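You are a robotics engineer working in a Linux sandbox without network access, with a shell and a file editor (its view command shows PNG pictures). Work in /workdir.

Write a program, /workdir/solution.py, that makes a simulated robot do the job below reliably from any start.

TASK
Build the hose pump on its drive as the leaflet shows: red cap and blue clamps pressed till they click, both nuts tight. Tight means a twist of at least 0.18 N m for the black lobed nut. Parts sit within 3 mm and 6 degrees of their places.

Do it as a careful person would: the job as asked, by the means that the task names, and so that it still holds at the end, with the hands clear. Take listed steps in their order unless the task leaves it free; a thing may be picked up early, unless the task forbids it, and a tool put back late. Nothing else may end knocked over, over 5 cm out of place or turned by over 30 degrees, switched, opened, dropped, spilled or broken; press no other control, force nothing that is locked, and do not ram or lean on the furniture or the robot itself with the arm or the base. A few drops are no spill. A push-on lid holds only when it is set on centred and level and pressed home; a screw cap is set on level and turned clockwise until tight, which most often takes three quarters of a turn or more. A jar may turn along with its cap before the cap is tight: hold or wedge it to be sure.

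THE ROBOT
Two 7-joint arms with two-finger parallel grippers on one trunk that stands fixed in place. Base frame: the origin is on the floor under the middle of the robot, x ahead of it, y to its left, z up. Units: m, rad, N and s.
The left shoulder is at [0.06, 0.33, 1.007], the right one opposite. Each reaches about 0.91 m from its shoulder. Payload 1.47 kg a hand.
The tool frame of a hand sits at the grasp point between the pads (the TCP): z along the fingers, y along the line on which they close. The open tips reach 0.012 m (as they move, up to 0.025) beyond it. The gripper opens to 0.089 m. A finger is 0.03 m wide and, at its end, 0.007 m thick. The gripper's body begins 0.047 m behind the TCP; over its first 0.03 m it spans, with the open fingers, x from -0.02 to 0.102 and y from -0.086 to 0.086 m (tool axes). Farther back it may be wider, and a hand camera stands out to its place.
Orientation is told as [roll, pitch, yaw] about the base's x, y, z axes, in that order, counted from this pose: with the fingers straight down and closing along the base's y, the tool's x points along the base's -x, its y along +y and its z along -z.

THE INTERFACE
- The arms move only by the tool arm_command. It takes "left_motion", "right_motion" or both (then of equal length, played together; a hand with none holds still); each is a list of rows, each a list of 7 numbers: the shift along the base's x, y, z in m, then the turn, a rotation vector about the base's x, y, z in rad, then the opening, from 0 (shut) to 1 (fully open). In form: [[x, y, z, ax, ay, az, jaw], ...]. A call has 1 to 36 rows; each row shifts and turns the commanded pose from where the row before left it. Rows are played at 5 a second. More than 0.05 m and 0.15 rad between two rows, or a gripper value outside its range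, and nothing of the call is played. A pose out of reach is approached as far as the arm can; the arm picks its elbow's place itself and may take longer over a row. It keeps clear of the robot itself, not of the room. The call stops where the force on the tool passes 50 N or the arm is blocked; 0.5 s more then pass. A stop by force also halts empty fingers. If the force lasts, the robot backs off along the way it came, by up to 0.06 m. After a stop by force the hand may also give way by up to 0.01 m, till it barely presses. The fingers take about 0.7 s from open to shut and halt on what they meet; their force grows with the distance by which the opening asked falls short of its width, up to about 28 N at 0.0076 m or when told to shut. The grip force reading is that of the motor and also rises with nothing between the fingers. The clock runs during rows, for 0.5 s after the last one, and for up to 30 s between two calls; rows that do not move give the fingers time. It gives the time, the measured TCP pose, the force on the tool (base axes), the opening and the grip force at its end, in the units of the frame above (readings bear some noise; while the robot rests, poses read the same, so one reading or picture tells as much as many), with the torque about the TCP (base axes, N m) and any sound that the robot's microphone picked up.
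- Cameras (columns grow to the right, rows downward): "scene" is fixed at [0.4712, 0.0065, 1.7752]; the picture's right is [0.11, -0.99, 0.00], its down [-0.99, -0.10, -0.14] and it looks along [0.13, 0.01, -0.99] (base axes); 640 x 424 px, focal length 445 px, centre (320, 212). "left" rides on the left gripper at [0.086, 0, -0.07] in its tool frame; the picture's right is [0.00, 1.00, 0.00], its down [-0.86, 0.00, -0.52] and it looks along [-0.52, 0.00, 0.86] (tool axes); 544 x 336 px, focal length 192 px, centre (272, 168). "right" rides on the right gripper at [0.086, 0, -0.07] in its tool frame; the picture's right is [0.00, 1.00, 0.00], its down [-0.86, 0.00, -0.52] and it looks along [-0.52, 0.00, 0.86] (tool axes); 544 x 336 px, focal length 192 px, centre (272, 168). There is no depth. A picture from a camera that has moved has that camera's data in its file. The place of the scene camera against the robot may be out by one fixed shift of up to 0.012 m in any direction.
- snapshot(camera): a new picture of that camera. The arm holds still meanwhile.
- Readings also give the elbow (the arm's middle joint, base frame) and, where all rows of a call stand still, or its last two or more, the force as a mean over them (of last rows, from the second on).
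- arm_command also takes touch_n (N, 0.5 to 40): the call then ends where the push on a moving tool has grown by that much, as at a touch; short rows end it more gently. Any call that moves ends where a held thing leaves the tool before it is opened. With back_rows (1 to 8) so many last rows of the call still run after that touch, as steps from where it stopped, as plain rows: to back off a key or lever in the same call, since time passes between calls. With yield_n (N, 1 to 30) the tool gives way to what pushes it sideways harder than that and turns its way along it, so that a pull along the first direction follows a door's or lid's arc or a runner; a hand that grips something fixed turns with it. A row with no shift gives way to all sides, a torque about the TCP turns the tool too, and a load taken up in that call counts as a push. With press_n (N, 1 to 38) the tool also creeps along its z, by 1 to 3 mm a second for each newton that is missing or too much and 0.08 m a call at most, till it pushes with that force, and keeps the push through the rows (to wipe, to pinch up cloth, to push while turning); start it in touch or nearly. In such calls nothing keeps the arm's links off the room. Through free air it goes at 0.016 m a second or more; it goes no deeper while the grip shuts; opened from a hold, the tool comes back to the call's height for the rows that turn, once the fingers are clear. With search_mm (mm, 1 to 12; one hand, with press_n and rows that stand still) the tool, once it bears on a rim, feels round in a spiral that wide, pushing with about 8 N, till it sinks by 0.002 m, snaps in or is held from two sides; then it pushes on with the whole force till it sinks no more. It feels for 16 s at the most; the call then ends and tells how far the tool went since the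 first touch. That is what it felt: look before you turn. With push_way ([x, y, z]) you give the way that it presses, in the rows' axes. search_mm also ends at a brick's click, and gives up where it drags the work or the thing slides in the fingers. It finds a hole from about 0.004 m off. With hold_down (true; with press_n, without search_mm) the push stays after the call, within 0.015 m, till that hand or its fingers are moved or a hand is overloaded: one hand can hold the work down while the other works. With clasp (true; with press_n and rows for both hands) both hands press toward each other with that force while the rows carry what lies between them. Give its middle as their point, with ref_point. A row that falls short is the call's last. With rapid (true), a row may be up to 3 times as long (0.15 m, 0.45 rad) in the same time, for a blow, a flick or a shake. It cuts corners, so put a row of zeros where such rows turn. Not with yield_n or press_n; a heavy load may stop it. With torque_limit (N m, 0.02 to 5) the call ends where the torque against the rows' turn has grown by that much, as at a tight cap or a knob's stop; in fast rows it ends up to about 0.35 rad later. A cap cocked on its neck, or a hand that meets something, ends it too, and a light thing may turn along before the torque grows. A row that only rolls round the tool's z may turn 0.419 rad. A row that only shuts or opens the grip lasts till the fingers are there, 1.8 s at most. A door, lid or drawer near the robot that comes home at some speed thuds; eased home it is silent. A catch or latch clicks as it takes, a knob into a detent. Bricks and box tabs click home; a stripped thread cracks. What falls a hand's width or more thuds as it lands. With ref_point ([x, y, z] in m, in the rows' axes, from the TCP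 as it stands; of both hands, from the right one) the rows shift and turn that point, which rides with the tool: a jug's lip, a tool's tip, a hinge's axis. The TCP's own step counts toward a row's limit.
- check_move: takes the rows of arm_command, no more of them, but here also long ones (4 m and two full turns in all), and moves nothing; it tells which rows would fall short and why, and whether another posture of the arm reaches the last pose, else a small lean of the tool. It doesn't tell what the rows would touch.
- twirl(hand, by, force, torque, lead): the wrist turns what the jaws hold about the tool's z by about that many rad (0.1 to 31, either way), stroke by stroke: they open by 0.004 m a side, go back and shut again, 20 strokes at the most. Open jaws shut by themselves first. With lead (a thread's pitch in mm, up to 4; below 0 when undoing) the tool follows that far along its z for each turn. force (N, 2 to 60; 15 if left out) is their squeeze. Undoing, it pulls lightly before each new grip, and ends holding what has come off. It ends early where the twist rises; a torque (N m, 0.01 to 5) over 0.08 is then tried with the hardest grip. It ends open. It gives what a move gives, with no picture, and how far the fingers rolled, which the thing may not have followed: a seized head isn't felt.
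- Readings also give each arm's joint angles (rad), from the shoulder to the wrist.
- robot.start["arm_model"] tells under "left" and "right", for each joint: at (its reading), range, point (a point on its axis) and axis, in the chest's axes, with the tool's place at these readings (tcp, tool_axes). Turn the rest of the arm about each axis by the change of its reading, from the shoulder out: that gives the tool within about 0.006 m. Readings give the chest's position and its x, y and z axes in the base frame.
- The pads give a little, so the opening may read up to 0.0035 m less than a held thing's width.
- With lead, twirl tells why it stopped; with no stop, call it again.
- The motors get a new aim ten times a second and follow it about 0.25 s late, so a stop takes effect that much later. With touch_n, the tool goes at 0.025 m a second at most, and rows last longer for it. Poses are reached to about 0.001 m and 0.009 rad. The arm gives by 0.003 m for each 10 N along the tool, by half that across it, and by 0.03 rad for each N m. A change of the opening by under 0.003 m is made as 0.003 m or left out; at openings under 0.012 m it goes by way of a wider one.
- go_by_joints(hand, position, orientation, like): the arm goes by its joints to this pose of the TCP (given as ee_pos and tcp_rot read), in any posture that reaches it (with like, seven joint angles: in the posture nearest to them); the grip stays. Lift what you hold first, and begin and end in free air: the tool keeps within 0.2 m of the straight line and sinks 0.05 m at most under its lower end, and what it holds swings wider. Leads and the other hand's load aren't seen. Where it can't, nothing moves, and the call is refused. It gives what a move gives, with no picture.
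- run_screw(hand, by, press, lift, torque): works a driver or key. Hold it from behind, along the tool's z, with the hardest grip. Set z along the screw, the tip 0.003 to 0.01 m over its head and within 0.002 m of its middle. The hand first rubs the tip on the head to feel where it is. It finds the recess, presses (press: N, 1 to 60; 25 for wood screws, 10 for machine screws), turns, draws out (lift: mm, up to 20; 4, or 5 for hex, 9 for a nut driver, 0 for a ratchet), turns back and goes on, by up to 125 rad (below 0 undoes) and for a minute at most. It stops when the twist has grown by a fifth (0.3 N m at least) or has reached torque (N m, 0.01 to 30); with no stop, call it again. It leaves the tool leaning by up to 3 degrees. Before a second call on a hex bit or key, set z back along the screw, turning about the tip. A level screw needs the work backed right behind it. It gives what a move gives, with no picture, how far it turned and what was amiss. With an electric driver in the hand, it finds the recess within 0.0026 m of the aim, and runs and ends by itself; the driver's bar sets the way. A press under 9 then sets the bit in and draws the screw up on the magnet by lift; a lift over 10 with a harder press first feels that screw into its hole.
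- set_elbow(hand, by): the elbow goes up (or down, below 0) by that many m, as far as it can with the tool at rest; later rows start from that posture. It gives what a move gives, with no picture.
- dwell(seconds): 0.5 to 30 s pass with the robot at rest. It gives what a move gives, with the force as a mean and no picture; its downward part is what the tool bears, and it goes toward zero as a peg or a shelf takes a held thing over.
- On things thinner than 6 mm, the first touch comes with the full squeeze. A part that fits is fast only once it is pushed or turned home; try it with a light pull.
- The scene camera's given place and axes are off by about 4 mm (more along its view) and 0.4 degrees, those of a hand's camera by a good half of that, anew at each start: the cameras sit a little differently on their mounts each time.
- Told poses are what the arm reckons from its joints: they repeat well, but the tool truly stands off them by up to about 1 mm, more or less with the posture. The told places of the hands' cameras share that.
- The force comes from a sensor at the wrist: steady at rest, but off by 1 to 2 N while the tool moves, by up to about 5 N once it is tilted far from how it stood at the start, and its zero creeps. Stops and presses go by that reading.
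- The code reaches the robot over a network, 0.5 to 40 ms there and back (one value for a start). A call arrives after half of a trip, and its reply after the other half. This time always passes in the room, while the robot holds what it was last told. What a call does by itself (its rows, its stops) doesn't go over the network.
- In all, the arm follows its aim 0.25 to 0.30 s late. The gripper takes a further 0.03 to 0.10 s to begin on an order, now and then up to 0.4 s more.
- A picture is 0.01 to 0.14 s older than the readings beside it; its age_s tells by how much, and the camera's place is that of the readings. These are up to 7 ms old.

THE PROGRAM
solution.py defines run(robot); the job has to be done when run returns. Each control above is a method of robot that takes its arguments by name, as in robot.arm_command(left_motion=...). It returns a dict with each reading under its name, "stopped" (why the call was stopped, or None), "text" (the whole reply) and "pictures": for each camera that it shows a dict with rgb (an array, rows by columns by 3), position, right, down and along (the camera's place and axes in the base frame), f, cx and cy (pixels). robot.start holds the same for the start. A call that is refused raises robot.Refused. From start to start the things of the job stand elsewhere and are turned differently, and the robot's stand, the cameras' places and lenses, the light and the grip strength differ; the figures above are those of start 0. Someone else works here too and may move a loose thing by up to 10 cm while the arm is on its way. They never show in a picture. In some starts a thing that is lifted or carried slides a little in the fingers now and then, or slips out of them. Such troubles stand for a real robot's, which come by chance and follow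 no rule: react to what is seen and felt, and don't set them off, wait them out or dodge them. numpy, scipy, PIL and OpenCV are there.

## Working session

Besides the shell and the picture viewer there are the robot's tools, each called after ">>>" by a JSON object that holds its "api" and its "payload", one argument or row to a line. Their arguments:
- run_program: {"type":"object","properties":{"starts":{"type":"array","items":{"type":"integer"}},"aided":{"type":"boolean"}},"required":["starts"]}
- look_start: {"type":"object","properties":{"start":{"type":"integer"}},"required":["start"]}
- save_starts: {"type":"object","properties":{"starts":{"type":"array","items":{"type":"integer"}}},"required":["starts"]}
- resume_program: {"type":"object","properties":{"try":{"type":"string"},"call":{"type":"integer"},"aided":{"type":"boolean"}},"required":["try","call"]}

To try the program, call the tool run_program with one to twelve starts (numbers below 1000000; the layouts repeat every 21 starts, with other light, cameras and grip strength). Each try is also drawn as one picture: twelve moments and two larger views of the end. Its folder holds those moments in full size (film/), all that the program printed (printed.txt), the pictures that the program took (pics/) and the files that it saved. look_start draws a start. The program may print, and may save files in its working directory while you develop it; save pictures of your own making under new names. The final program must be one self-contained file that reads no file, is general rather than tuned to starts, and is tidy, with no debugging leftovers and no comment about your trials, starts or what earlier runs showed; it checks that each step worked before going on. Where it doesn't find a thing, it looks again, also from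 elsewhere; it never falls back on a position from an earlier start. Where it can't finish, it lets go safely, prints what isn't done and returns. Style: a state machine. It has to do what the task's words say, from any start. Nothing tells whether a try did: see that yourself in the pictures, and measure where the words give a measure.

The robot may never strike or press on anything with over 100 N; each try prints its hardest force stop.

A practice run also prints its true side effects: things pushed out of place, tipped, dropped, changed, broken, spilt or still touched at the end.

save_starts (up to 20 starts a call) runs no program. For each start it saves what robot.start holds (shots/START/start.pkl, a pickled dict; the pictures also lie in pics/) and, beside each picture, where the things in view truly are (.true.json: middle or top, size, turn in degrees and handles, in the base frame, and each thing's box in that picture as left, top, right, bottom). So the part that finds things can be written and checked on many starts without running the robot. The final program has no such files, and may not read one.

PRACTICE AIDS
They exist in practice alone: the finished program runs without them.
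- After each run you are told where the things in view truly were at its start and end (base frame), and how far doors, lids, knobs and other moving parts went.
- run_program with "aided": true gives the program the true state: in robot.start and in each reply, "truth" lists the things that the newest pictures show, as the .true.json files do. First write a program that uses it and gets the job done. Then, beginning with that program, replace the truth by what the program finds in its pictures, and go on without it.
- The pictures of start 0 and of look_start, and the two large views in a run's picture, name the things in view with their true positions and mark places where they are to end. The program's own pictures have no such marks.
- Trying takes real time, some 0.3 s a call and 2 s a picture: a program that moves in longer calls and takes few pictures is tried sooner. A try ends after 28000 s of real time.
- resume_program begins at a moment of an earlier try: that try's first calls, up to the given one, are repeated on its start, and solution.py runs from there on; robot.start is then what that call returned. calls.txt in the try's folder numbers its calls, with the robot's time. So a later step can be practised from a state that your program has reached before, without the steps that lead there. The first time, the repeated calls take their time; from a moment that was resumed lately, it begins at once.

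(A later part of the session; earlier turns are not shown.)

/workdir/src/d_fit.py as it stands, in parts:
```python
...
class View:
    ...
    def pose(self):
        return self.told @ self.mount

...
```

>>> {"api": "run_program", "payload": {
  "starts": [0,1,2,4],
  "aided": true
}}

```text
start 0: the program ran to its end; ended at 1061 s after 458 calls; force stops 1, the hardest at 50 N; side effects: none; picture: runs/020_start0/film.png
truly, at the start (base frame, m): pump drive middle [0.697, 0.117, 0.796], turned -92.0 degrees; cream pump track middle [0.718, 0.319, 0.758], turned 80.0 degrees; black pump rotor middle [0.557, 0.184, 0.756], turned -24.0 degrees; orange roller middle [0.712, -0.026, 0.75], turned -21.0 degrees; orange roller middle [0.575, -0.103, 0.75], turned 171.0 degrees; orange roller middle [0.553, -0.339, 0.75], turned 89.0 degrees; orange roller middle [0.539, -0.017, 0.75], turned 14.0 degrees; silver rotor plate middle [0.566, 0.321, 0.749], turned -64.0 degrees; clear pump cover middle [0.822, -0.11, 0.754], turned 78.0 degrees; blue tube clamp middle [0.696, -0.239, 0.746], turned 123.0 degrees; black lobed nut middle [0.546, -0.198, 0.748], turned -66.0 degrees; blue tube clamp middle [0.564, 0.041, 0.746], turned 18.0 degrees; black lobed nut middle [0.569, 0.102, 0.748], turned 102.0 degrees; red rotor cap middle [0.621, -0.004, 0.747], turned -52.0 degrees
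truly, at the end (base frame, m): pump drive middle [0.676, 0.129, 0.796], turned -91.0 degrees; cream pump track middle [0.687, 0.128, 0.816], turned -92.0 degrees; orange roller middle [0.658, 0.148, 0.815], turned 14.0 degrees; clear pump cover middle [0.688, 0.129, 0.848], turned -91.0 degrees; blue tube clamp middle [0.624, 0.16, 0.815], turned -91.0 degrees; black lobed nut middle [0.546, -0.198, 0.748], turned -66.0 degrees; blue tube clamp middle [0.623, 0.1, 0.815], turned -91.0 degrees; black lobed nut middle [0.678, 0.066, 0.848], turned -118.0 degrees
0.15  1.08] [0.15 0.86 0.66]]0.55 TRUE[ 0.3 -0.9 -1.1] tilt 0
      hold [ 0.   -0.02  0.  ] free [[-0.76 -0.03  0.85] [0.03 0.74 0.6 ]]0.55 TRUE[ 1.  -0.2 -0.5] tilt 1
      hold [-0.06  0.    0.  ] free [[-0.84 -0.    0.91] [-0.05  0.84  0.33]]0.53 TRUE[ 1.2 -0.2 -1.2] tilt 0
#123 call 446 t=872 insert 
   [447] 874s l 16 {'touch_n': 5} p=[678.5  65.5 873.6] F=[-0.6 -0.8  0. ] Tz=0.05 w=25.9 stops so far: 1, the hardest at 50 N | TOUCH 8
      off seat [[-0.36 -0.15  7.96] [ 0.11 -0.01 -0.52]]
#124 call 447 t=874 tighten 
   [448] 937s l twirl {'hand': 'left', 'by': 31, 'force': 15, 'torque': 0.26, 'lead': 1.5} p=[678.4  65.4 870.4] F=[-0.6  0.4  0. ] Tz=0.05 w=38.9 stops so far: 1, the hardest at 50 N | fingers rolled: 19.199 | strokes: 7
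   [449] 996s l twirl {'hand': 'left', 'by': np.float64(25.92065188859943), 'force': 15, 'torque': 0.26, 'lead': 1.5} p=[677.5  65.4 869. ] F=[-0.3  0.3  0.1] Tz=0.05 w=38.9 stops so far: 1, the hardest at 50 N | fingers rolled: 15.533 | strokes: 6
   [450] 1029s l twirl {'hand': 'left', 'by': np.float64(20.056345601898666), 'force': 15, 'torque': 0.26, 'lead': 1.5} p=[678.5  65.3 868.3] F=[-0.3  0.2  0.2] Tz=0.04 w=39.2 stops so far: 1, the hardest at 50 N | fingers rolled: 3.299 | strokes: 4 | stopped: the twist at the wrist rose to the torque asked for
      seated [[-0.14 -1.2   3.1 ] [-0.14 -0.02 -3.64]] 0.33 height 2.7 TRUE[-0.   1.   2.1] tilt 0
   [452] 1041s l twirl {'hand': 'left', 'by': np.float64(17.124192458548052), 'force': 15, 'torque': 0.23, 'lead': 1.5} p=[678.7  65.2 868.3] F=[-0.4  0.1  0.1] Tz=0.04 w=38.2 stops so far: 1, the hardest at 50 N | fingers rolled: 0.017 | strokes: 2 | stopped: the twist at the wrist rose to the torque asked for
      seated [[-0.21 -1.08  2.8 ] [-0.   -0.07 -2.49]] 0.36 height 2.7 TRUE[-0.   1.   2.1] tilt 0
   [454] 1052s l twirl {'hand': 'left', 'by': np.float64(17.124192458548052), 'force': 15, 'torque': 0.2, 'lead': 1.5} p=[678.7  65.1 868.3] F=[-0.4  0.1  0.2] Tz=0.04 w=38.2 stops so far: 1, the hardest at 50 N | fingers rolled: 0.0 | strokes: 2 | stopped: the twist at the wrist rose to the torque asked for
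      seated [[-0.25 -1.11  2.84] [-0.03 -0.05 -2.38]] 0.35 height 2.7 TRUE[-0.   1.   2.1] tilt 0
#125 call 455 t=1052 give_up 
#126 call 455 t=1052 recover 
#127 call 456 t=1054 finish 
   [458] 1061s l go_by_joints  p=[ 197.   706.  1007.1] F=[-0.5  0.2  0.4] Tz=0.05 w=38.2 stops so far: 1, the hardest at 50 N
Not done: nut, nut
calls 458 sim 1060.7 real 1251

start 1: the program ran to its end; ended at 1506 s after 703 calls; force stops 0; side effects: wp roller3 on the floor; picture: runs/020_start1/film.png
truly, at the start (base frame, m): pump drive middle [0.658, 0.078, 0.796], turned -175.0 degrees; cream pump track middle [0.776, 0.299, 0.758], turned -89.0 degrees; black pump rotor middle [0.67, 0.261, 0.756], turned -1.0 degrees; orange roller middle [0.669, -0.055, 0.75], turned -55.0 degrees; orange roller middle [0.581, -0.311, 0.75], turned -151.0 degrees; orange roller middle [0.775, -0.199, 0.75], turned -82.0 degrees; orange roller middle [0.775, 0.068, 0.75], turned -148.0 degrees; silver rotor plate middle [0.759, 0.451, 0.749], turned -142.0 degrees; clear pump cover middle [0.847, -0.084, 0.754], turned -166.0 degrees; blue tube clamp middle [0.741, -0.315, 0.746], turned 127.0 degrees; black lobed nut middle [0.574, -0.238, 0.748], turned -21.0 degrees; blue tube clamp middle [0.726, -0.178, 0.746], turned 146.0 degrees; black lobed nut middle [0.668, -0.154, 0.748], turned 169.0 degrees; red rotor cap middle [0.737, -0.252, 0.747], turned 132.0 degrees
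truly, at the end (base frame, m): pump drive middle [0.628, 0.091, 0.796], turned -175.0 degrees; cream pump track middle [0.776, 0.299, 0.758], turned -89.0 degrees; black pump rotor middle [0.629, 0.088, 0.816], turned 6.0 degrees; orange roller middle [0.647, 0.11, 0.815], turned 24.0 degrees; orange roller middle [0.606, 0.106, 0.815], turned -141.0 degrees; orange roller middle [0.61, 0.065, 0.815], turned 0.0 degrees; orange roller middle [0.269, -0.286, 0.01], turned 78.0 degrees; silver rotor plate middle [0.759, 0.451, 0.749], turned -142.0 degrees; clear pump cover middle [0.847, -0.084, 0.754], turned -166.0 degrees; blue tube clamp middle [0.741, -0.315, 0.746], turned 127.0 degrees; black lobed nut middle [0.574, -0.238, 0.748], turned -21.0 degrees; blue tube clamp middle [0.726, -0.178, 0.746], turned 146.0 degrees; black lobed nut middle [0.668, -0.154, 0.748], turned 169.0 degrees; red rotor cap middle [0.737, -0.252, 0.747], turned 132.0 degrees
     observe missing ['roller']
#138 call 606 t=1295 search 
      observe missing ['roller']
      observe missing ['roller']
      observe missing ['roller']
      observe missing ['roller']
      observe missing ['roller']
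      observe missing ['roller']
   [620] 1326s l go_by_joints  p=[ 196.4  705.3 1007.1] F=[ 0.3  0.1 -0.3] Tz=0.01 w=88.8 
      observe missing ['roller']
      observe missing ['roller']
      observe missing ['roller']
      observe missing ['roller']
      observe missing ['roller']
      observe missing ['roller']
Setback: no way is found to fetch the roller.
#140 call 632 t=1346 recover 
#141 call 633 t=1350 survey 
   [635] 1357s r go_by_joints  p=[ 197.1 -706.  1006.8] F=[-1.   0.  -0.3] Tz=0.02 w=88.3 
#142 call 636 t=1357 measure_drive 
#143 call 640 t=1368 take_stock 
      observe missing ['roller']
#144 call 640 t=1368 search 
      observe missing ['roller']
      observe missing ['roller']
      observe missing ['roller']
      observe missing ['roller']
      observe missing ['roller']
      observe missing ['roller']
   [654] 1400s l go_by_joints  p=[ 196.9  705.9 1007.5] F=[ 0.4  0.  -0.6] Tz=0.01 w=88.8 
      observe missing ['roller']
      observe missing ['roller']
      observe missing ['roller']
      observe missing ['roller']
      observe missing ['roller']
      observe missing ['roller']
Setback: no way is found to fetch the roller.
#146 call 666 t=1420 recover 
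#147 call 667 t=1423 survey 
   [669] 1430s r go_by_joints  p=[ 197.4 -706.  1007.8] F=[-0.5  0.   0. ] Tz=0.02 w=88.3 
#148 call 670 t=1430 measure_drive 
#149 call 674 t=1442 take_stock 
      observe missing ['roller']
#150 call 674 t=1442 search 
      observe missing ['roller']
      observe missing ['roller']
      observe missing ['roller']
      observe missing ['roller']
      observe missing ['roller']
      observe missing ['roller']
   [688] 1474s l go_by_joints  p=[ 196.8  705.5 1006.9] F=[ 0.4  0.4 -0.3] Tz=0.01 w=88.8 
      observe missing ['roller']
      observe missing ['roller']
      observe missing ['roller']
      observe missing ['roller']
      observe missing ['roller']
      observe missing ['roller']
Setback: no way is found to fetch the roller.
#152 call 700 t=1495 give_up 
#153 call 700 t=1495 recover 
#154 call 701 t=1498 finish 
   [703] 1506s r go_by_joints  p=[ 197.2 -705.8 1007.7] F=[-0.7  0.1 -0.3] Tz=0.01 w=88.3 
Not done: roller, plate, cap, clamp, clamp, track, cover, nut, nut
calls 703 sim 1505.8 real 1169

start 2: the program ran to its end; ended at 1175 s after 460 calls; force stops 0; side effects: none; picture: runs/020_start2/film.png
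truly, at the start (base frame, m): pump drive middle [0.697, 0.123, 0.796], turned 91.0 degrees; cream pump track middle [0.695, 0.363, 0.758], turned -179.0 degrees; black pump rotor middle [0.568, 0.487, 0.756], turned 13.0 degrees; orange roller middle [0.557, -0.056, 0.75], turned 61.0 degrees; orange roller middle [0.529, 0.156, 0.75], turned 150.0 degrees; orange roller middle [0.544, 0.091, 0.75], turned -93.0 degrees; orange roller middle [0.618, -0.03, 0.75], turned -164.0 degrees; silver rotor plate middle [0.534, 0.378, 0.749], turned 119.0 degrees; clear pump cover middle [0.868, -0.131, 0.754], turned -50.0 degrees; blue tube clamp middle [0.456, 0.066, 0.746], turned 22.0 degrees; black lobed nut middle [0.6, -0.203, 0.748], turned 59.0 degrees; blue tube clamp middle [0.5, -0.132, 0.746], turned -45.0 degrees; black lobed nut middle [0.478, -0.226, 0.748], turned 135.0 degrees; red rotor cap middle [0.585, 0.067, 0.747], turned 49.0 degrees
truly, at the end (base frame, m): pump drive middle [0.648, 0.178, 0.796], turned 88.0 degrees; cream pump track middle [0.637, 0.179, 0.816], turned 89.0 degrees; black pump rotor middle [0.644, 0.178, 0.816], turned 0.0 degrees; orange roller middle [0.664, 0.158, 0.815], turned -170.0 degrees; clear pump cover middle [0.637, 0.179, 0.848], turned 88.0 degrees; blue tube clamp middle [0.701, 0.207, 0.815], turned -92.0 degrees; black lobed nut middle [0.642, 0.115, 0.848], turned 74.0 degrees; blue tube clamp middle [0.699, 0.147, 0.815], turned 88.0 degrees; black lobed nut middle [0.646, 0.241, 0.848], turned 156.0 degrees
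roach nut (600.7 -202.2 740.0 y-1.4) right tilt 0 twist 0 -> (540.4 -149.9 740.0 y15.0)
   [419] 944s l go_by_joints  p=[ 197.3  705.8 1006.8] F=[ 0.1 -0.3 -0.9] Tz=0.04 w=38.5 
      refine (600.2 -202.1 738.7 y-0.8) 0.75 TRUE[ 0.2 -1.   1.2] tilt 0
#123 call 423 t=951 grasp 
   [425] 955s r 11 {'touch_n': 6} p=[ 599.9 -202.3  767.6] F=[ 0.4 -0.2 -0.1] Tz=-0.01 w=42.0 
#124 call 427 t=958 set_down 
      hold [-0.03 -0.26  0.  ] free [[ 0.41 -0.14 -0.16] [-0.8   1.75 -0.86]]0.54 TRUE[-0.5  0.5 -1.5] tilt 1
   [431] 968s r 20 {'touch_n': 3} p=[ 541.5 -150.4  767.7] F=[ 0.5 -0.5  0.4] Tz=0.00 w=25.3 TOUCH 20
#126 call 433 t=970 approach nut (541.8 -150.1 740.0 y15.0) left tilt 0 twist -0 -> seat
   [435] 980s r go_by_joints  p=[ 196.7 -706.1 1007.6] F=[ 0.5 -0.5 -0.3] Tz=0.00 w=41.3 
      refine (541.5 -150.7 741.3 y14.8) 0.76 TRUE[ 0.6 -0.3 -1.5] tilt 0
#127 call 439 t=988 grasp 
   [441] 992s l 10 {'touch_n': 6} p=[ 541.2 -150.4  770.2] F=[ 0.2 -0.5 -1. ] Tz=0.03 w=41.5 
#128 call 443 t=995 align 
      hold [ 0.12 -0.01  0.  ] free [[ 0.6   0.01 -0.03] [-0.07  2.21  1.74]]0.59 TRUE[0.5 0.6 1.1] tilt 0
      hold [-0.03  0.02  0.  ] free [[ 0.94  0.06 -0.45] [0.07 2.49 1.38]]0.57 TRUE[-0.   0.1  0.8] tilt 0
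      hold [-0.   -0.05  0.  ] free [[ 0.53  0.02 -0.05] [-0.12  2.19  1.36]]0.59 TRUE[0.2 0.2 1.1] tilt 0
#129 call 452 t=1007 insert 
   [453] 1009s l 17 {'touch_n': 5} p=[641.7 115.5 876.3] F=[ 0.2 -0.3 -1.2] Tz=0.01 w=26.0 TOUCH 8
      off seat [[-0.15 -0.2   8.22] [ 0.18  0.13 -0.28]]
#130 call 453 t=1009 tighten 
   [454] 1072s l twirl {'hand': 'left', 'by': 31, 'force': 15, 'torque': 0.26, 'lead': 1.5} p=[642.3 115.3 873.5] F=[ 0.3 -0.3 -1. ] Tz=0.03 w=38.7 fingers rolled: 18.151 | strokes: 7
   [455] 1133s l twirl {'hand': 'left', 'by': np.float64(28.6950283116723), 'force': 15, 'torque': 0.26, 'lead': 1.5} p=[641.9 115.1 871.2] F=[ 0.2 -0.1 -1. ] Tz=0.02 w=38.7 fingers rolled: 15.533 | strokes: 6
   [456] 1166s l twirl {'hand': 'left', 'by': np.float64(19.060810840663265), 'force': 15, 'torque': 0.26, 'lead': 1.5} p=[641.8 115.3 871.5] F=[ 0.1  0.  -1. ] Tz=0.02 w=39.3 fingers rolled: 4.171 | strokes: 4 | stopped: the twist at the wrist rose to the torque asked for
      seated [[-0.2  -0.31  1.85] [  0.17  -0.17 -10.09]] 0.59 height 3.4 TRUE[-0.5 -0.8  0.7] tilt 0
#131 call 457 t=1166 leave 
#133 call 458 t=1168 finish 
   [460] 1175s l go_by_joints  p=[ 196.5  705.5 1007. ] F=[ 0.1  0.1 -1. ] Tz=0.02 w=39.3 
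calls 460 sim 1175.2 real 1543

start 4: the program ran to its end; ended at 1167 s after 545 calls; force stops 0; side effects: none; picture: runs/020_start4/film.png
truly, at the start (base frame, m): pump drive middle [0.711, 0.148, 0.796], turned -84.0 degrees; cream pump track middle [0.681, 0.36, 0.758], turned 93.0 degrees; black pump rotor middle [0.538, 0.084, 0.756], turned 16.0 degrees; orange roller middle [0.836, 0.265, 0.75], turned 175.0 degrees; orange roller middle [0.668, -0.334, 0.75], turned 3.0 degrees; orange roller middle [0.526, 0.202, 0.75], turned -15.0 degrees; orange roller middle [0.582, 0.001, 0.75], turned -85.0 degrees; silver rotor plate middle [0.562, 0.46, 0.749], turned -179.0 degrees; clear pump cover middle [0.77, -0.083, 0.754], turned 120.0 degrees; blue tube clamp middle [0.551, -0.141, 0.746], turned -85.0 degrees; black lobed nut middle [0.885, -0.094, 0.748], turned 156.0 degrees; blue tube clamp middle [0.581, -0.216, 0.746], turned -170.0 degrees; black lobed nut middle [0.609, -0.098, 0.748], turned 22.0 degrees; red rotor cap middle [0.709, 0.031, 0.747], turned -180.0 degrees
truly, at the end (base frame, m): pump drive middle [0.681, 0.159, 0.796], turned -84.0 degrees; cream pump track middle [0.692, 0.16, 0.816], turned -84.0 degrees; black pump rotor middle [0.685, 0.16, 0.816], turned 3.0 degrees; orange roller middle [0.706, 0.141, 0.815], turned 33.0 degrees; orange roller middle [0.704, 0.181, 0.815], turned 79.0 degrees; silver rotor plate middle [0.685, 0.16, 0.834], turned -177.0 degrees; clear pump cover middle [0.77, -0.083, 0.754], turned 120.0 degrees; blue tube clamp middle [0.632, 0.124, 0.815], turned 96.0 degrees; black lobed nut middle [0.885, -0.094, 0.748], turned 156.0 degrees; blue tube clamp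 middle [0.626, 0.184, 0.815], turned 96.0 degrees; black lobed nut middle [0.609, -0.098, 0.748], turned 22.0 degrees; red rotor cap middle [0.685, 0.16, 0.85], turned -82.0 degrees
38.9 y-84.2) 0.72 moved [[ 0.03 -0.03 -1.12] [-0.02 -0.04 -0.01]] TRUE[-0.2 -0.9  0.9] tilt 0
#181 call 502 t=1027 take_stock 
#182 call 502 t=1027 search 
Setback: no way is found to fetch the cover.
#184 call 502 t=1027 recover 
#185 call 503 t=1033 survey 
   [505] 1041s l go_by_joints  p=[ 196.4  705.7 1006.7] F=[-0.3 -1.2 -1.2] Tz=0.00 w=88.7 
#186 call 506 t=1041 measure_drive 
      drive (684.6 160.0 739.0 y-84.2) 0.72 moved [[-0.41 -0.12 -1.04] [-0.02 -0.03  0.04]] TRUE[ 0.2 -0.8  0.8] tilt 0
#187 call 510 t=1052 take_stock 
#188 call 510 t=1052 search 
Setback: no way is found to fetch the cover.
#190 call 510 t=1052 recover 
#191 call 511 t=1058 survey 
   [513] 1066s l go_by_joints  p=[ 197.   705.2 1007.2] F=[-0.5 -0.9 -0.8] Tz=0.01 w=88.7 
#192 call 514 t=1066 measure_drive 
      drive (684.7 160.1 738.8 y-84.2) 0.72 moved [[ 0.14  0.07 -1.18] [-0.02 -0.04 -0.01]] TRUE[ 0.1 -0.9  1. ] tilt 0
#193 call 518 t=1077 take_stock 
#194 call 518 t=1077 search 
Setback: no way is found to fetch the cover.
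#196 call 518 t=1077 recover 
#197 call 519 t=1082 survey 
   [521] 1091s l go_by_joints  p=[ 197.   705.3 1006.8] F=[-0.3 -0.7 -0.9] Tz=0.01 w=88.7 
#198 call 522 t=1091 measure_drive 
      drive (684.8 160.3 738.8 y-84.2) 0.71 moved [[ 0.07  0.18 -1.21] [-0.02 -0.04  0.05]] TRUE[ 0. -1.  1.] tilt 0
#199 call 526 t=1102 take_stock 
#200 call 526 t=1102 search 
Setback: no way is found to fetch the cover.
#202 call 526 t=1102 recover 
#203 call 527 t=1108 survey 
   [529] 1116s l go_by_joints  p=[ 196.3  705.8 1007.3] F=[-0.4 -0.9 -1.1] Tz=0.00 w=88.7 
#204 call 530 t=1116 measure_drive 
      drive (684.6 160.1 738.7 y-84.2) 0.72 moved [[-0.19 -0.16 -1.32] [-0.03 -0.05  0.03]] TRUE[ 0.2 -0.9  1.1] tilt 0
#205 call 534 t=1127 take_stock 
#206 call 534 t=1127 search 
Setback: no way is found to fetch the cover.
#208 call 534 t=1127 recover 
#209 call 535 t=1132 survey 
   [537] 1142s l go_by_joints  p=[ 196.8  705.7 1006.5] F=[-0.3 -0.8 -1. ] Tz=0.01 w=88.7 
#210 call 538 t=1142 measure_drive 
      drive (684.9 160.2 739.0 y-84.2) 0.71 moved [[ 0.29  0.05 -1.01] [-0.01 -0.05 -0.04]] TRUE[-0.  -0.9  0.8] tilt 0
#211 call 542 t=1153 take_stock 
#212 call 542 t=1153 search 
Setback: no way is found to fetch the cover.
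#214 call 542 t=1153 give_up 
#215 call 542 t=1153 recover 
#216 call 543 t=1159 finish 
   [545] 1167s l go_by_joints  p=[ 196.6  705.9 1006.5] F=[-0.2 -0.7 -0.7] Tz=0.01 w=88.7 
Not done: cover, nut, nut
calls 545 sim 1167.1 real 1118
```

```bash
cd /workdir; cat > tmp/log.sh <<'EOF'
#!/bin/bash
# log.sh RUN START [from] [to] : condensed log
sed -e 's/stops so far: [0-9]*, the hardest at [0-9]* N//' -e 's/; the commanded pose.*//' -e "s/'hand': 'left', //" -e 's/np.float64//' runs/$(printf %03d $1)_start$2/printed.txt | grep -v go_by_joints | cut -c1-200 | sed -n "${3:-1},${4:-\$}p"
EOF
chmod +x tmp/log.sh; tmp/log.sh 20 0 | grep -v "^#.* \(grasp\|insert\|leave\)" | head -230
```

```text
#0 call 0 t=0 survey 
#1 call 3 t=7 measure_drive 
      mount [[-1.24  2.07 -2.8 ] [-0.04  0.12 -0.03]]
      drive (701.1 116.4 738.8 y-91.5) 0.64 moved [[-0.91  9.71 -1.2 ] [ 0.01 -0.    0.14]] TRUE[-0.2  0.5  1. ] tilt 0
#2 call 9 t=24 take_stock 
#3 call 9 t=24 search 
#5 call 9 t=24 approach drive (701.1 116.4 738.8 y-91.5) left tilt 0 twist 17 -> (681.1 126.4 738.8 y-91.5)
   [15] 44s l 10 {'touch_n': 6} p=[701.1 116.6 828.3] F=[ 0.1 -0.1  0. ] Tz=0.01 w=23.8 
#7 call 16 t=45 drag 
#8 call 19 t=51 measure_drive 
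      drive (679.7 128.4 738.8 y-91.0) 0.65 moved [[ 0.1   1.21 -0.27] [-0.    0.02  0.62]] TRUE[0.2 0.6 1. ] tilt 0
#10 call 23 t=57 approach rotor (555.8 182.5 740.0 y65.7) left tilt 0 twist -8 -> seat
      refine (557.1 183.6 738.8 y65.8) 0.64 TRUE[-0.1  0.5  0.6] tilt 0
   [29] 67s l 10 {'touch_n': 6} p=[557.2 183.6 772.9] F=[-0.1  0.1 -0.1] Tz=0.01 w=33.8 
#12 call 31 t=70 align 
      hold [ 0.13  0.26 -0.18] free [[ 0.1   0.23 -0.1 ] [-0.22  0.    0.05]]0.57 TRUE[-0.2  0.  -1. ] tilt 0
      hold [-0.01 -0.02  0.09] free [[-0.01 -0.01  0.08] [-0.08  0.06  0.22]]0.57 TRUE[ 0.1 -0.2 -0.6] tilt 0
      hold [-0.06  0.01  0.05] free [[-0.06  0.01  0.04] [-0.03 -0.    0.1 ]]0.57 TRUE[-0.5 -0.4 -0.7] tilt 0
   [41] 87s l 30 {'touch_n': 5} p=[680.  127.9 833.2] F=[-1.5  0.9  2.9] Tz=0.01 w=18.0 
      off seat [[ 0.1  -0.17 -0.04] [ 0.12 -0.18 -0.1 ]]
      seated [[ 0.13 -0.07 -0.03] [-0.28 -0.    0.09]] 0.49 height -0.0 TRUE[ 0.3 -0.2  0.3] tilt 0
#16 call 44 t=91 approach roller (538.8 -19.2 740.0 y3.3) left tilt 0 twist 9 -> seat
      refine (539.3 -16.6 739.8 y5.8) 0.67 TRUE[-0.3 -0.4  0.5] tilt 0
   [50] 102s l 10 {'touch_n': 6} p=[538.9 -16.8 769.6] F=[-0.3  0.  -0.3] Tz=0.01 w=36.0 
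#18 call 52 t=105 align 
      hold [-0.11  0.13  0.  ] free [[0.19 0.19 0.14] [0.16 1.03 0.22]]0.52 TRUE[-0.5 -0.2 -0.3] tilt 0
      hold [0.19 0.09 0.  ] free [[-0.19  0.12  0.48] [-0.09  0.45  0.3 ]]0.50 TRUE[ 0.3 -0.2 -0.1] tilt 0
      hold [-0.02  0.04  0.  ] free [[-0.39  0.08  0.55] [0.07 0.76 0.21]]0.50 TRUE[-0.  -0.2 -0.8] tilt 0
   [62] 121s l 21 {'touch_n': 5} p=[660.1 149.8 834.8] F=[-0.4  0.3  0.6] Tz=0.02 w=19.1 TOUCH 21
      off seat [[0.28 0.41 1.03] [-0.06  0.41 -0.08]]
      seated [[0.33 0.23 1.67] [-0.06  0.11  0.04]] 0.30 height 1.0 TRUE[1.  1.  1.4] tilt 0
#22 call 65 t=124 approach roller (575.2 -103.9 740.0 y3.8) left tilt 0 twist -1 -> seat
      refine (574.8 -103.9 739.8 y5.1) 0.72 TRUE[0.2 0.9 0.6] tilt 0
   [71] 135s l 11 {'touch_n': 6} p=[ 574.6 -103.8  769. ] F=[-0.1 -0.1  0. ] Tz=0.02 w=35.3 
#24 call 73 t=138 align 
      hold [-0.42  0.15  0.  ] free [[-1.    0.14  0.7 ] [ 0.19  0.86 -0.21]]0.54 TRUE[ 0.3 -0.3 -0. ] tilt 0
      hold [-0.11  0.    0.  ] free [[-0.55 -0.01  0.61] [ 0.05  0.72 -0.09]]0.51 TRUE[ 0.3 -0.5 -0.3] tilt 0
      hold [ 0.01 -0.01  0.  ] free [[-0.5  -0.04  0.7 ] [ 0.17  0.81 -0.07]]0.51 TRUE[ 0.6 -0.4 -0.1] tilt 0
   [83] 154s l 21 {'touch_n': 5} p=[659.  107.9 834.1] F=[ 0.  -0.3  0.9] Tz=0.01 w=19.1 TOUCH 21
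      off seat [[ 0.26 -0.77  1.37] [-0.05  0.1  -0.16]]
      seated [[ 0.35 -0.85  1.64] [ 0.21 -0.09  0.  ]] 0.40 height 1.4 TRUE[ 0.5 -0.5  1.9] tilt 0
#28 call 86 t=157 approach roller (711.0 -26.1 740.0 y2.9) right tilt 10 twist -7 -> (590.0 -90.0 740.0 y15.0)
      refine (711.6 -26.0 739.6 y9.3) 0.63 TRUE[0.4 0.  0.7] tilt 0
      mount [[-1.69 -0.   -1.07] [ 0.21 -0.07 -0.02]]
   [97] 182s r 11 {'touch_n': 6} p=[710.2 -26.4 771.5] F=[ 0.3 -0.2 -0.1] Tz=0.01 w=36.0 
#30 call 99 t=185 set_down 
      hold [-0.18  0.16  0.  ] free [[-1.62  0.19  1.6 ] [-0.06  0.75 -0.07]]0.48 TRUE[-0.4 -0.5 -0.4] tilt 0
   [103] 196s r 20 {'touch_n': 3} p=[589.1 -90.2 771.6] F=[ 0.  -0.1  0.8] Tz=0.01 w=19.4 TOUCH 20
#32 call 105 t=199 approach roller (590.4 -89.7 740.0 y15.0) left tilt 0 twist -7 -> seat
      refine (590.4 -89.5 740.1 y15.8) 0.71 TRUE[-0.4  0.5  0.2] tilt 0
   [112] 218s l 11 {'touch_n': 6} p=[590.5 -88.7 769.5] F=[-0.2 -0.1 -0.2] Tz=0.02 w=35.6 
#34 call 114 t=221 align 
      hold [-0.37  0.17  0.  ] free [[ 0.53  0.12 -0.19] [-0.08  2.18  0.01]]0.50 TRUE[-0.3 -0.3 -0. ] tilt 0
      hold [ 0.07 -0.05 -0.  ] free [[ 0.95 -0.06 -0.44] [-0.09  1.95  0.  ]]0.51 TRUE[-0.1 -0.6 -0.3] tilt 0
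      hold [ 0.01 -0.03 -0.  ] free [[ 1.06 -0.03 -0.58] [ 0.03  1.96 -0.02]]0.51 TRUE[-0.5 -0.6  0.3] tilt 0
   [124] 237s l 21 {'touch_n': 5} p=[700.2 107.3 834.7] F=[-0.8  0.1  1.1] Tz=0.03 w=19.4 TOUCH 21
      off seat [[ 0.33 -0.03  1.69] [ 0.28  0.07 -0.19]]
      seated [[ 0.51 -0.06  2.28] [-0.26 -0.08  0.06]] 0.38 height 1.7 TRUE[ 0.2 -0.1  1.8] tilt 0
#38 call 127 t=241 approach roller (553.4 -343.6 740.0 y-0.2) right tilt 0 twist 1 -> (570.0 -110.0 740.0 y30.0)
      refine (553.0 -339.5 739.7 y2.8) 0.65 TRUE[0.  0.5 0.6] tilt 0
   [135] 260s r 10 {'touch_n': 6} p=[ 552.6 -338.9  769.6] F=[ 0.3 -0.3  0.3] Tz=0.01 w=35.6 
#40 call 137 t=263 set_down 
      hold [-0.31  0.15  0.  ] free [[-1.91  0.21  1.83] [-0.01  1.44  0.07]]0.49 TRUE[-0.3  0.2 -0.3] tilt 0
   [141] 273s r 20 {'touch_n': 3} p=[ 570.3 -109.7  769.8] F=[ 0.2 -0.1  0.3] Tz=0.02 w=20.2 TOUCH 20
#42 call 143 t=276 approach roller (570.2 -109.7 740.0 y30.0) left tilt 0 twist -4 -> seat
      refine (570.0 -110.0 739.9 y31.0) 0.73 TRUE[ 0.  -0.   0.5] tilt 0
   [151] 297s l 10 {'touch_n': 6} p=[ 570.1 -109.9  770.8] F=[-0.2  0.1  0.1] Tz=0.03 w=35.6 
#44 call 153 t=300 align 
      hold [-0.39  0.13  0.  ] free [[ 0.08  0.   -0.03] [0.   1.84 0.2 ]]0.56 TRUE[-0.2 -0.4 -0.9] tilt 0
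      hold [-0.28 -0.05  0.  ] free [[-0.37  0.04  0.29] [-0.3   0.61  0.26]]0.50 TRUE[ 0.5 -0.2 -0.7] tilt 0
      hold [-0.01 -0.04 -0.  ] free [[ 0.3  -0.   -0.09] [-0.03  0.7   0.16]]0.53 TRUE[ 0.7 -0.2 -0.4] tilt 0
   [163] 313s l 22 {'touch_n': 5} p=[702.  148.7 860.8] F=[-0.5 -0.2 -0.3] Tz=0.03 w=20.2 TOUCH 11
      off seat [[ 0.38  0.12 26.48] [-0.28 -0.43  0.12]]
   [164] 331s l 5 {'press_n': 12, 'search_mm': 3} p=[698.5 150.4 835.2] F=[0.1 0.  0.6] Tz=0.04 w=20.2 the left tool went since the first touch: [-0.0035, 0.0022, -0.0004] | stopped in row 5 (left han
      off seat [[-3.12  1.82  0.88] [-0.26 -0.79 -1.95]]
      seated [[0.09 0.1  0.13] [ 0.02 -0.07  0.06]] 0.18 height 0.9 TRUE[-3.   2.   1.8] tilt 0
#46 call 167 t=334 withdraw 
Setback: the roller did not go into its seat.
#47 call 168 t=336 recover 
#48 call 169 t=337 set_down 
      hold [ 0.07  0.14 -0.  ] free [[ 0.61  0.06 -0.5 ] [ 0.56  0.05 -0.18]]0.50 TRUE[ 0.2  0.  -0.3] tilt 0
   [173] 347s l 20 {'touch_n': 3} p=[ 571.4 -110.1  770.5] F=[-0.1  0.   0.3] Tz=0.04 w=20.2 TOUCH 20
#50 call 175 t=350 survey 
#51 call 177 t=357 measure_drive 
      drive (679.6 128.4 738.7 y-90.9) 0.66 moved [[ 0.18 -0.07 -1.26] [-0.04 -0.01  0.06]] TRUE[0.4 0.5 1. ] tilt 0
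#52 call 181 t=368 take_stock 
#53 call 181 t=368 search 
#55 call 181 t=368 approach roller (570.7 -112.5 740.0 y47.4) left tilt 0 twist -2 -> seat
      refine (571.1 -109.9 739.9 y46.3) 0.73 TRUE[-0.1 -0.1  0.5] tilt 0
   [187] 382s l 11 {'touch_n': 6} p=[ 571.8 -110.2  769.8] F=[ 0.  -0.2  0.1] Tz=0.02 w=35.6 
#57 call 189 t=385 align 
      hold [-0.13  0.16  0.  ] free [[ 0.93  0.05 -0.85] [0.18 1.32 0.03]]0.57 TRUE[ 0.8  0.  -0.6] tilt 0
      hold [-0.12 -0.04  0.  ] free [[-0.94 -0.03  1.13] [-0.03  1.06 -0.17]]0.49 TRUE[ 0.3 -0.4  0. ] tilt 0
      hold [-0.06  0.02  0.  ] free [[-0.78 -0.02  0.96] [ 0.06  0.75 -0.01]]0.49 TRUE[ 0.5 -0.3 -0.7] tilt 0
   [199] 400s l 22 {'touch_n': 5} p=[699.4 150.5 834.4] F=[-0.1  0.   0.4] Tz=0.02 w=19.1 TOUCH 22
      off seat [[0.22 0.1  1.29] [ 0.28 -0.05  0.11]]
      seated [[0.53 0.31 1.55] [-0.09 -0.16  0.09]] 0.45 height 1.3 TRUE[0.1 1.1 1.8] tilt 0
#61 call 202 t=404 approach plate (564.3 321.2 740.0 y26.6) left tilt 0 twist -17 -> seat
      refine (565.9 321.0 740.5 y26.5) 0.79 TRUE[ 0.1 -0.   0.5] tilt 0
   [208] 413s l 11 {'touch_n': 6} p=[565.8 321.7 772.6] F=[ 0.   0.  -0.4] Tz=0.03 w=38.5 
#63 call 210 t=416 align 
      hold [-0.2   0.21 -0.22] free [[-0.24  0.17 -0.22] [-0.    0.81 -5.58]]0.57 TRUE[ 0.1 -0.3  0.1] tilt 0
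      hold [ 0.16  0.07 -0.2 ] free [[ 0.18  0.07 -0.23] [ 0.08  0.3  -0.25]]0.58 TRUE[ 0.1 -0.2  0.2] tilt 1
      hold [ 0.06  0.   -0.03] free [[ 0.07 -0.   -0.05] [ 0.14 -0.01  0.03]]0.55 TRUE[-0.1 -0.1 -0. ] tilt 1
   [220] 432s l 22 {'touch_n': 5} p=[680.1 128.2 858.1] F=[-0.2  0.2  0. ] Tz=0.03 w=21.2 TOUCH 22
      off seat [[-0.05 -0.35  1.31] [-0.23 -0.15 -0.49]]
      seated [[-0.12 -0.31  1.21] [-0.37 -0.11  0.34]] 0.56 height 1.4 TRUE[ 0.2 -0.4  0.9] tilt 0
#67 call 223 t=435 approach cap (620.5 -4.9 740.0 y-1.9) left tilt 0 twist -31 -> seat
      refine (621.0 -4.8 739.4 y0.5) 0.64 TRUE[0.  0.8 1.1] tilt 0
   [229] 445s l 10 {'touch_n': 6} p=[621.3  -4.2 766.3] F=[ 0.  -0.1 -0.1] Tz=0.02 w=32.4 
#69 call 231 t=448 align 
      hold [-0.58  0.25  0.  ] free [[-1.3   0.24  1.28] [ 0.47  6.35 -0.43]]0.54 TRUE[-0.3  0.4 -1.1] tilt 1
      hold [ 0.01 -0.08  0.  ] free [[-0.9  -0.02  1.43] [ 0.3   6.18 -0.26]]0.51 TRUE[ 0.7 -0.7 -1.7] tilt 0
      hold [0.02 0.06 0.  ] free [[-0.72  0.04  1.26] [ 0.44  6.65 -0.43]]0.53 TRUE[ 0.7 -0.5 -1.2] tilt 0
   [241] 461s l 15 {'touch_n': 5} p=[679.8 128.4 871.1] F=[-0.1  0.   0.3] Tz=0.03 w=16.9 TOUCH 15
      off seat [[-0.17 -0.23  2.04] [0.22 0.35 0.22]]
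#71 call 242 t=462 press 
   [246] 468s l 10 {'touch_n': 3} p=[679.6 128.4 882.9] F=[-0.3  0.   0.4] Tz=0.03 w=0.0 TOUCH 8
   [247] 472s l 15 {'press_n': 22, 'yield_n': 4} p=[679.  128.4 881.2] F=[-2.2  1.5 21.3] Tz=0.00 w=0.0 heard: snap
#74 call 248 t=474 approach clamp (563.7 40.3 740.0 y-160.1) right tilt 60 twist 75 -> (530.0 -6.0 756.3 y-180.0)
      refine (564.1 41.7 738.9 y-162.8) 0.62 TRUE[-0.  -0.6  1.1] tilt 90
   [258] 499s r 10 {'touch_n': 6} p=[569.1  24.7 765.6] F=[-0.5 -0.2  1.1] Tz=-0.03 w=40.0 
#76 call 260 t=502 set_down 
      hold [-0.23  0.01  0.  ] free [[-1.06  0.22  0.58] [-0.02 -3.53 -0.63]]0.71 TRUE[ 0.5 -0.1 -1. ] tilt 1
   [264] 515s r 20 {'touch_n': 3} p=[530.1  21.7 773.8] F=[ 0.1 -0.7  0.7] Tz=0.00 w=24.1 TOUCH 20
#78 call 266 t=518 approach clamp (530.2 -5.4 756.3 y-180.0) left tilt 0 twist 35 -> seat
      refine (529.9 -4.4 756.3 y-179.1) 0.66 TRUE[0.2 0.4 0.7] tilt 0
   [273] 537s l 10 {'touch_n': 6} p=[529.2   1.9 778.8] F=[-0.4  0.2 -0.2] Tz=0.02 w=28.1 
#80 call 275 t=540 align 
      hold [0.31 0.   0.  ] free [[-0.69 -0.06  1.06] [0.14 0.97 0.98]]0.51 TRUE[-0.8  0.4  0.6] tilt 1
      hold [-0.01 -0.32 -0.  ] free [[ 0.01 -0.31  0.14] [0.5  0.81 0.48]]0.52 TRUE[-0.5 -0.3  0.5] tilt 1
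      drive (679.6 128.8 738.9 y-91.0) 0.58 moved [[0.03 0.04 0.03] [-0.03  0.02 -0.05]] TRUE[0.3 0.1 0.9] tilt 0
      hold [-0.05 -0.1  -0.  ] free [[ 0.   -0.03  0.08] [0.65 0.71 0.5 ]]0.51 TRUE[-0.6 -0.2  0.5] tilt 1
   [285] 554s l 16 {'touch_n': 5} p=[623.2 100.7 839.1] F=[-0.2 -0.1  0.6] Tz=0.03 w=11.9 TOUCH 15
      off seat [[0.66 0.08 3.22] [0.02 0.12 0.02]]
   [286] 562s l 5 {'press_n': 12, 'search_mm': 3} p=[621.8 100.  839.3] F=[-0.5  0.2  0.9] Tz=0.02 w=11.9 the left tool went since the first touch: [-0.0017, -0.0002, 0.0004] | stopped in row 5 (left 
      off seat [[-0.74 -0.62  3.42] [ 0.25 -2.29 -0.55]]
   [287] 564s l 3 {'touch_n': 8} p=[621.8  99.8 839.3] F=[-0.3  0.3  0.9] Tz=0.02 w=11.9 TOUCH 3
      off seat [[-0.74 -0.82  3.42] [ 0.25 -2.41 -0.55]]
#82 call 288 t=565 press 
   [292] 571s l 10 {'touch_n': 3} p=[622.9  99.6 856.8] F=[-0.2  0.   0.4] Tz=0.03 w=0.0 TOUCH 8
   [293] 573s l 15 {'press_n': 22, 'yield_n': 4} p=[625.2  99.3 855.5] F=[-0.2  0.  -0.1] Tz=0.02 w=0.0 heard: snap |  | stopped in row 7 (left hand): the force on the tool passed its limit at 50 N (t
#85 call 294 t=575 approach clamp (697.6 -242.6 740.0 y-58.9) right tilt 0 twist 23 -> (580.0 -100.0 739.8 y-150.0)
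      refine (696.1 -239.1 738.8 y-56.9) 0.58 TRUE[-0.3  0.3  1.2] tilt 90
   [301] 592s r 10 {'touch_n': 6} p=[ 696.4 -238.9  764.8] F=[ 0.  -0.6  0. ] Tz=0.01 w=40.3 
#87 call 303 t=596 set_down 
      hold [-1.    0.41  0.  ] free [[-1.41  0.26  0.35] [0.31 1.28 0.94]]0.41 TRUE[-0.7  0.5 -0.9] tilt 90
   [307] 607s r 20 {'touch_n': 3} p=[ 581.  -100.6  765.4] F=[-0.3 -0.4  0.3] Tz=0.01 w=24.1  | TOUCH 20
#89 call 309 t=610 approach clamp (580.0 -99.9 739.8 y-150.0) right tilt 60 twist 98 -> (574.8 -97.0 756.3 y60.0)
      refine (579.7 -99.9 738.8 y-150.7) 0.61 TRUE[0.4 0.  1.2] tilt 90
   [317] 628s r 11 {'touch_n': 6} p=[ 588.7 -115.8  765.2] F=[-0.4  0.   0.9] Tz=0.00 w=40.3 
#91 call 319 t=631 set_down 
      hold [-0.22  0.48  0.  ] free [[-0.55  0.32 -0.2 ] [-0.1  -4.9  -0.07]]0.63 TRUE[ 0.6  0.1 -1. ] tilt 1
   [324] 647s r 20 {'touch_n': 3} p=[ 598.  -110.   774.6] F=[-0.5  0.1  1. ] Tz=-0.01 w=24.1  | TOUCH 19
#93 call 326 t=650 approach clamp (574.5 -96.9 756.3 y60.0) left tilt 0 twist 10 -> seat
      refine (575.5 -97.2 756.0 y60.9) 0.59 TRUE[0.3 0.2 1. ] tilt 0
   [333] 670s l 10 {'touch_n': 6} p=[ 580.  -100.2  777.5] F=[-0.1  0.1  0. ] Tz=0.03 w=40.0 
#95 call 335 t=672 align 
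      hold [-0.2   0.19  0.  ] free [[-1.69  0.07  1.88] [0.31 0.23 1.09]]0.56 TRUE[ 0.2  0.3 -0.8] tilt 0
      hold [ 0.34 -0.22  0.  ] free [[-2.   -0.17  2.84] [-0.13  1.7  -1.45]]0.35 TRUE[ 0.8  0.2 -0. ] tilt 0
      hold [-0.09  0.03  0.  ] free [[-2.71  0.09  3.15] [-0.32  1.7  -1.67]]0.36 TRUE[ 0.   0.1 -0.7] tilt 0
   [345] 686s l 16 {'touch_n': 5} p=[624.1 159.  842.6] F=[-0.1  0.4  0.4] Tz=0.03 w=24.1  | TOUCH 11
      off seat [[ 0.3  -0.47  7.17] [ 0.34 -0.25 -0.35]]
   [346] 689s l 5 {'press_n': 12, 'search_mm': 3} p=[623.6 159.1 836.9] F=[-0.3  0.2  1. ] Tz=0.03 w=24.1 the left tool went since the first touch: [-0.0006, 0.0002, -0.0056] |  | stopped in row 5 (le
      off seat [[-0.2  -0.37  1.47] [ 0.22 -0.65  0.23]]
#97 call 347 t=690 press 
   [351] 697s l 10 {'touch_n': 3} p=[624.4 160.4 856.8] F=[-0.4  0.3  0.6] Tz=0.03 w=0.0  | TOUCH 9
   [352] 700s l 15 {'press_n': 22, 'yield_n': 4} p=[624.5 160.1 855.7] F=[-4.2  1.6 21.8] Tz=0.03 w=0.0 heard: snap | 
#100 call 353 t=702 approach track (724.5 317.7 740.0 y80.2) left tilt 0 twist -4 -> (726.4 356.2 740.0 y60.0)
      refine (724.9 317.7 739.6 y80.4) 0.68 TRUE[-3.7  1.4  0.7] tilt 0
   [359] 713s l 11 {'touch_n': 6} p=[746.3 263.9 783.7] F=[-0.1  0.2 -0.1] Tz=0.02 w=28.1 
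#102 call 361 t=716 set_down 
      hold [-0.68  0.38  0.07] free [[-0.7   0.42  0.11] [ 0.07  0.52 -0.1 ]]0.44 TRUE[-10.6   1.8  -0.2] tilt 1
   [365] 725s l 20 {'touch_n': 3} p=[729.7 297.7 783.7] F=[0.2 0.3 0. ] Tz=0.04 w=11.9  | TOUCH 20
#104 call 367 t=728 approach track (727.7 355.5 740.0 y60.0) left tilt 0 twist 153 -> seat
      refine (727.7 355.5 739.6 y60.0) 0.67 TRUE[-9.1  3.8  0.7] tilt 0
   [373] 739s l 10 {'touch_n': 6} p=[728.8 298.  784.6] F=[-0.1  0.2 -0.1] Tz=0.04 w=27.7 
#106 call 375 t=742 align 
      hold [-0.7   0.02  1.34] free [[-0.78  0.11  1.42] [ 0.02 -1.64 -0.36]]0.73 TRUE[-0.1 -0.6  1.4] tilt 2
      hold [-0.08  0.11  0.09] free [[-0.08  0.11  0.09] [-0.    0.15  0.04]]0.73 TRUE[-0.  -0.2 -0.5] tilt 0
      hold [0.03 0.   0.04] free [[0.03 0.01 0.04] [-0.01  0.07 -0.05]]0.71 TRUE[ 0.6 -0.3 -0.8] tilt 1
   [386] 764s l 29 {'touch_n': 5} p=[650.6 178.1 843.1] F=[-0.7  0.5  0.5] Tz=0.04 w=11.9  | TOUCH 29
      off seat [[-0.27 -0.31  0.5 ] [-0.02 -0.37 -0.23]]
      seated [[ 0.24 -0.29  1.28] [-0.12 -0.34 -0.28]] 0.68 height 0.5 TRUE[-0.1 -0.3  1.7] tilt 0
#110 call 389 t=768 approach cover (830.8 -113.7 740.0 y78.7) right tilt 30 twist 3 -> (593.9 -76.6 740.0 y30.0)
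      refine (830.0 -112.0 739.8 y77.7) 0.52 TRUE[-5.4  2.   0.2] tilt 0
   [398] 789s r 10 {'touch_n': 6} p=[ 825.8 -112.6  777.6] F=[ 0.4 -0.6  0.1] Tz=0.06 w=50.4 
#112 call 400 t=792 set_down 
      hold [-0.14  0.16  0.02] free [[-0.15  0.18  0.  ] [ 0.96 -0.36  0.15]]0.66 TRUE[-7.8 -5.2 -5. ] tilt 0
   [404] 804s r 20 {'touch_n': 3} p=[590.8 -73.4 778.2] F=[-0.1 -1.   0.6] Tz=0.06 w=34.9  | TOUCH 19
#114 call 406 t=807 approach cover (594.3 -76.2 740.0 y30.0) left tilt 0 twist 7 -> seat
      refine (594.0 -75.6 740.3 y29.9) 0.65 TRUE[-4.9  9.3  0.7] tilt 0
   [414] 828s l 10 {'touch_n': 6} p=[593.7 -75.9 773.7] F=[-0.3  0.2 -0.1] Tz=0.04 w=50.4 
#116 call 416 t=831 align 
      hold [-0.23  0.18  0.02] free [[-0.18  0.14 -0.03] [-0.43  0.11 -0.35]]0.65 TRUE[-0.6 -0.3 -1. ] tilt 0
      hold [ 0.05 -0.01 -0.06] free [[ 0.05 -0.04 -0.03] [-0.28 -0.08 -0.12]]0.67 TRUE[ 0.  -0.2 -0.6] tilt 0
      hold [ 0.03 -0.03 -0.03] free [[ 0.02 -0.02 -0.02] [-0.11  0.   -0.06]]0.67 TRUE[-0.2 -0.2 -0.8] tilt 0
   [426] 845s l 18 {'touch_n': 5} p=[680.  128.8 868.1] F=[-0.2  0.3  0.8] Tz=0.03 w=34.9  | TOUCH 18
      off seat [[ 0.68 -0.25  1.73] [0.33 0.16 0.24]]
      seated [[0.23 0.24 1.74] [0.35 0.32 0.14]] 0.65 height 1.4 TRUE[1.2 0.1 1.2] tilt 0
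#120 call 429 t=848 approach nut (568.4 102.1 740.0 y42.7) left tilt 0 twist -143 -> seat
      refine (568.4 101.7 739.7 y42.4) 0.64 TRUE[0.6 0.2 0.2] tilt 0
   [435] 858s l 11 {'touch_n': 6} p=[567.7 101.6 767.5] F=[-0.4  0.3 -0.3] Tz=0.04 w=40.0 
#122 call 437 t=861 align 
      hold [-0.11  0.17  0.  ] free [[-1.12  0.15  1.08] [0.15 0.86 0.66]]0.55 TRUE[ 0.3 -0.9 -1.1] tilt 0
      hold [ 0.   -0.02  0.  ] free [[-0.76 -0.03  0.85] [0.03 0.74 0.6 ]]0.55 TRUE[ 1.  -0.2 -0.5] tilt 1
      hold [-0.06  0.    0.  ] free [[-0.84 -0.    0.91] [-0.05  0.84  0.33]]0.53 TRUE[ 1.2 -0.2 -1.2] tilt 0
   [447] 874s l 16 {'touch_n': 5} p=[678.5  65.5 873.6] F=[-0.6 -0.8  0. ] Tz=0.05 w=25.9  | TOUCH 8
      off seat [[-0.36 -0.15  7.96] [ 0.11 -0.01 -0.52]]
#124 call 447 t=874 tighten 
   [448] 937s l twirl {'by': 31, 'force': 15, 'torque': 0.26, 'lead': 1.5} p=[678.4  65.4 870.4] F=[-0.6  0.4  0. ] Tz=0.05 w=38.9  | fingers rolled: 19.199 | strokes: 7
   [449] 996s l twirl {'by': (25.92065188859943), 'force': 15, 'torque': 0.26, 'lead': 1.5} p=[677.5  65.4 869. ] F=[-0.3  0.3  0.1] Tz=0.05 w=38.9  | fingers rolled: 15.533 | strokes: 6
   [450] 1029s l twirl {'by': (20.056345601898666), 'force': 15, 'torque': 0.26, 'lead': 1.5} p=[678.5  65.3 868.3] F=[-0.3  0.2  0.2] Tz=0.04 w=39.2  | fingers rolled: 3.299 | strokes: 4 | stopped: t
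      seated [[-0.14 -1.2   3.1 ] [-0.14 -0.02 -3.64]] 0.33 height 2.7 TRUE[-0.   1.   2.1] tilt 0
   [452] 1041s l twirl {'by': (17.124192458548052), 'force': 15, 'torque': 0.23, 'lead': 1.5} p=[678.7  65.2 868.3] F=[-0.4  0.1  0.1] Tz=0.04 w=38.2  | fingers rolled: 0.017 | strokes: 2 | stopped: t
      seated [[-0.21 -1.08  2.8 ] [-0.   -0.07 -2.49]] 0.36 height 2.7 TRUE[-0.   1.   2.1] tilt 0
   [454] 1052s l twirl {'by': (17.124192458548052), 'force': 15, 'torque': 0.2, 'lead': 1.5} p=[678.7  65.1 868.3] F=[-0.4  0.1  0.2] Tz=0.04 w=38.2  | fingers rolled: 0.0 | strokes: 2 | stopped: the 
      seated [[-0.25 -1.11  2.84] [-0.03 -0.05 -2.38]] 0.35 height 2.7 TRUE[-0.   1.   2.1] tilt 0
#125 call 455 t=1052 give_up 
#126 call 455 t=1052 recover 
#127 call 456 t=1054 finish 
Not done: nut, nut
calls 458 sim 1060.7 real 1251
```

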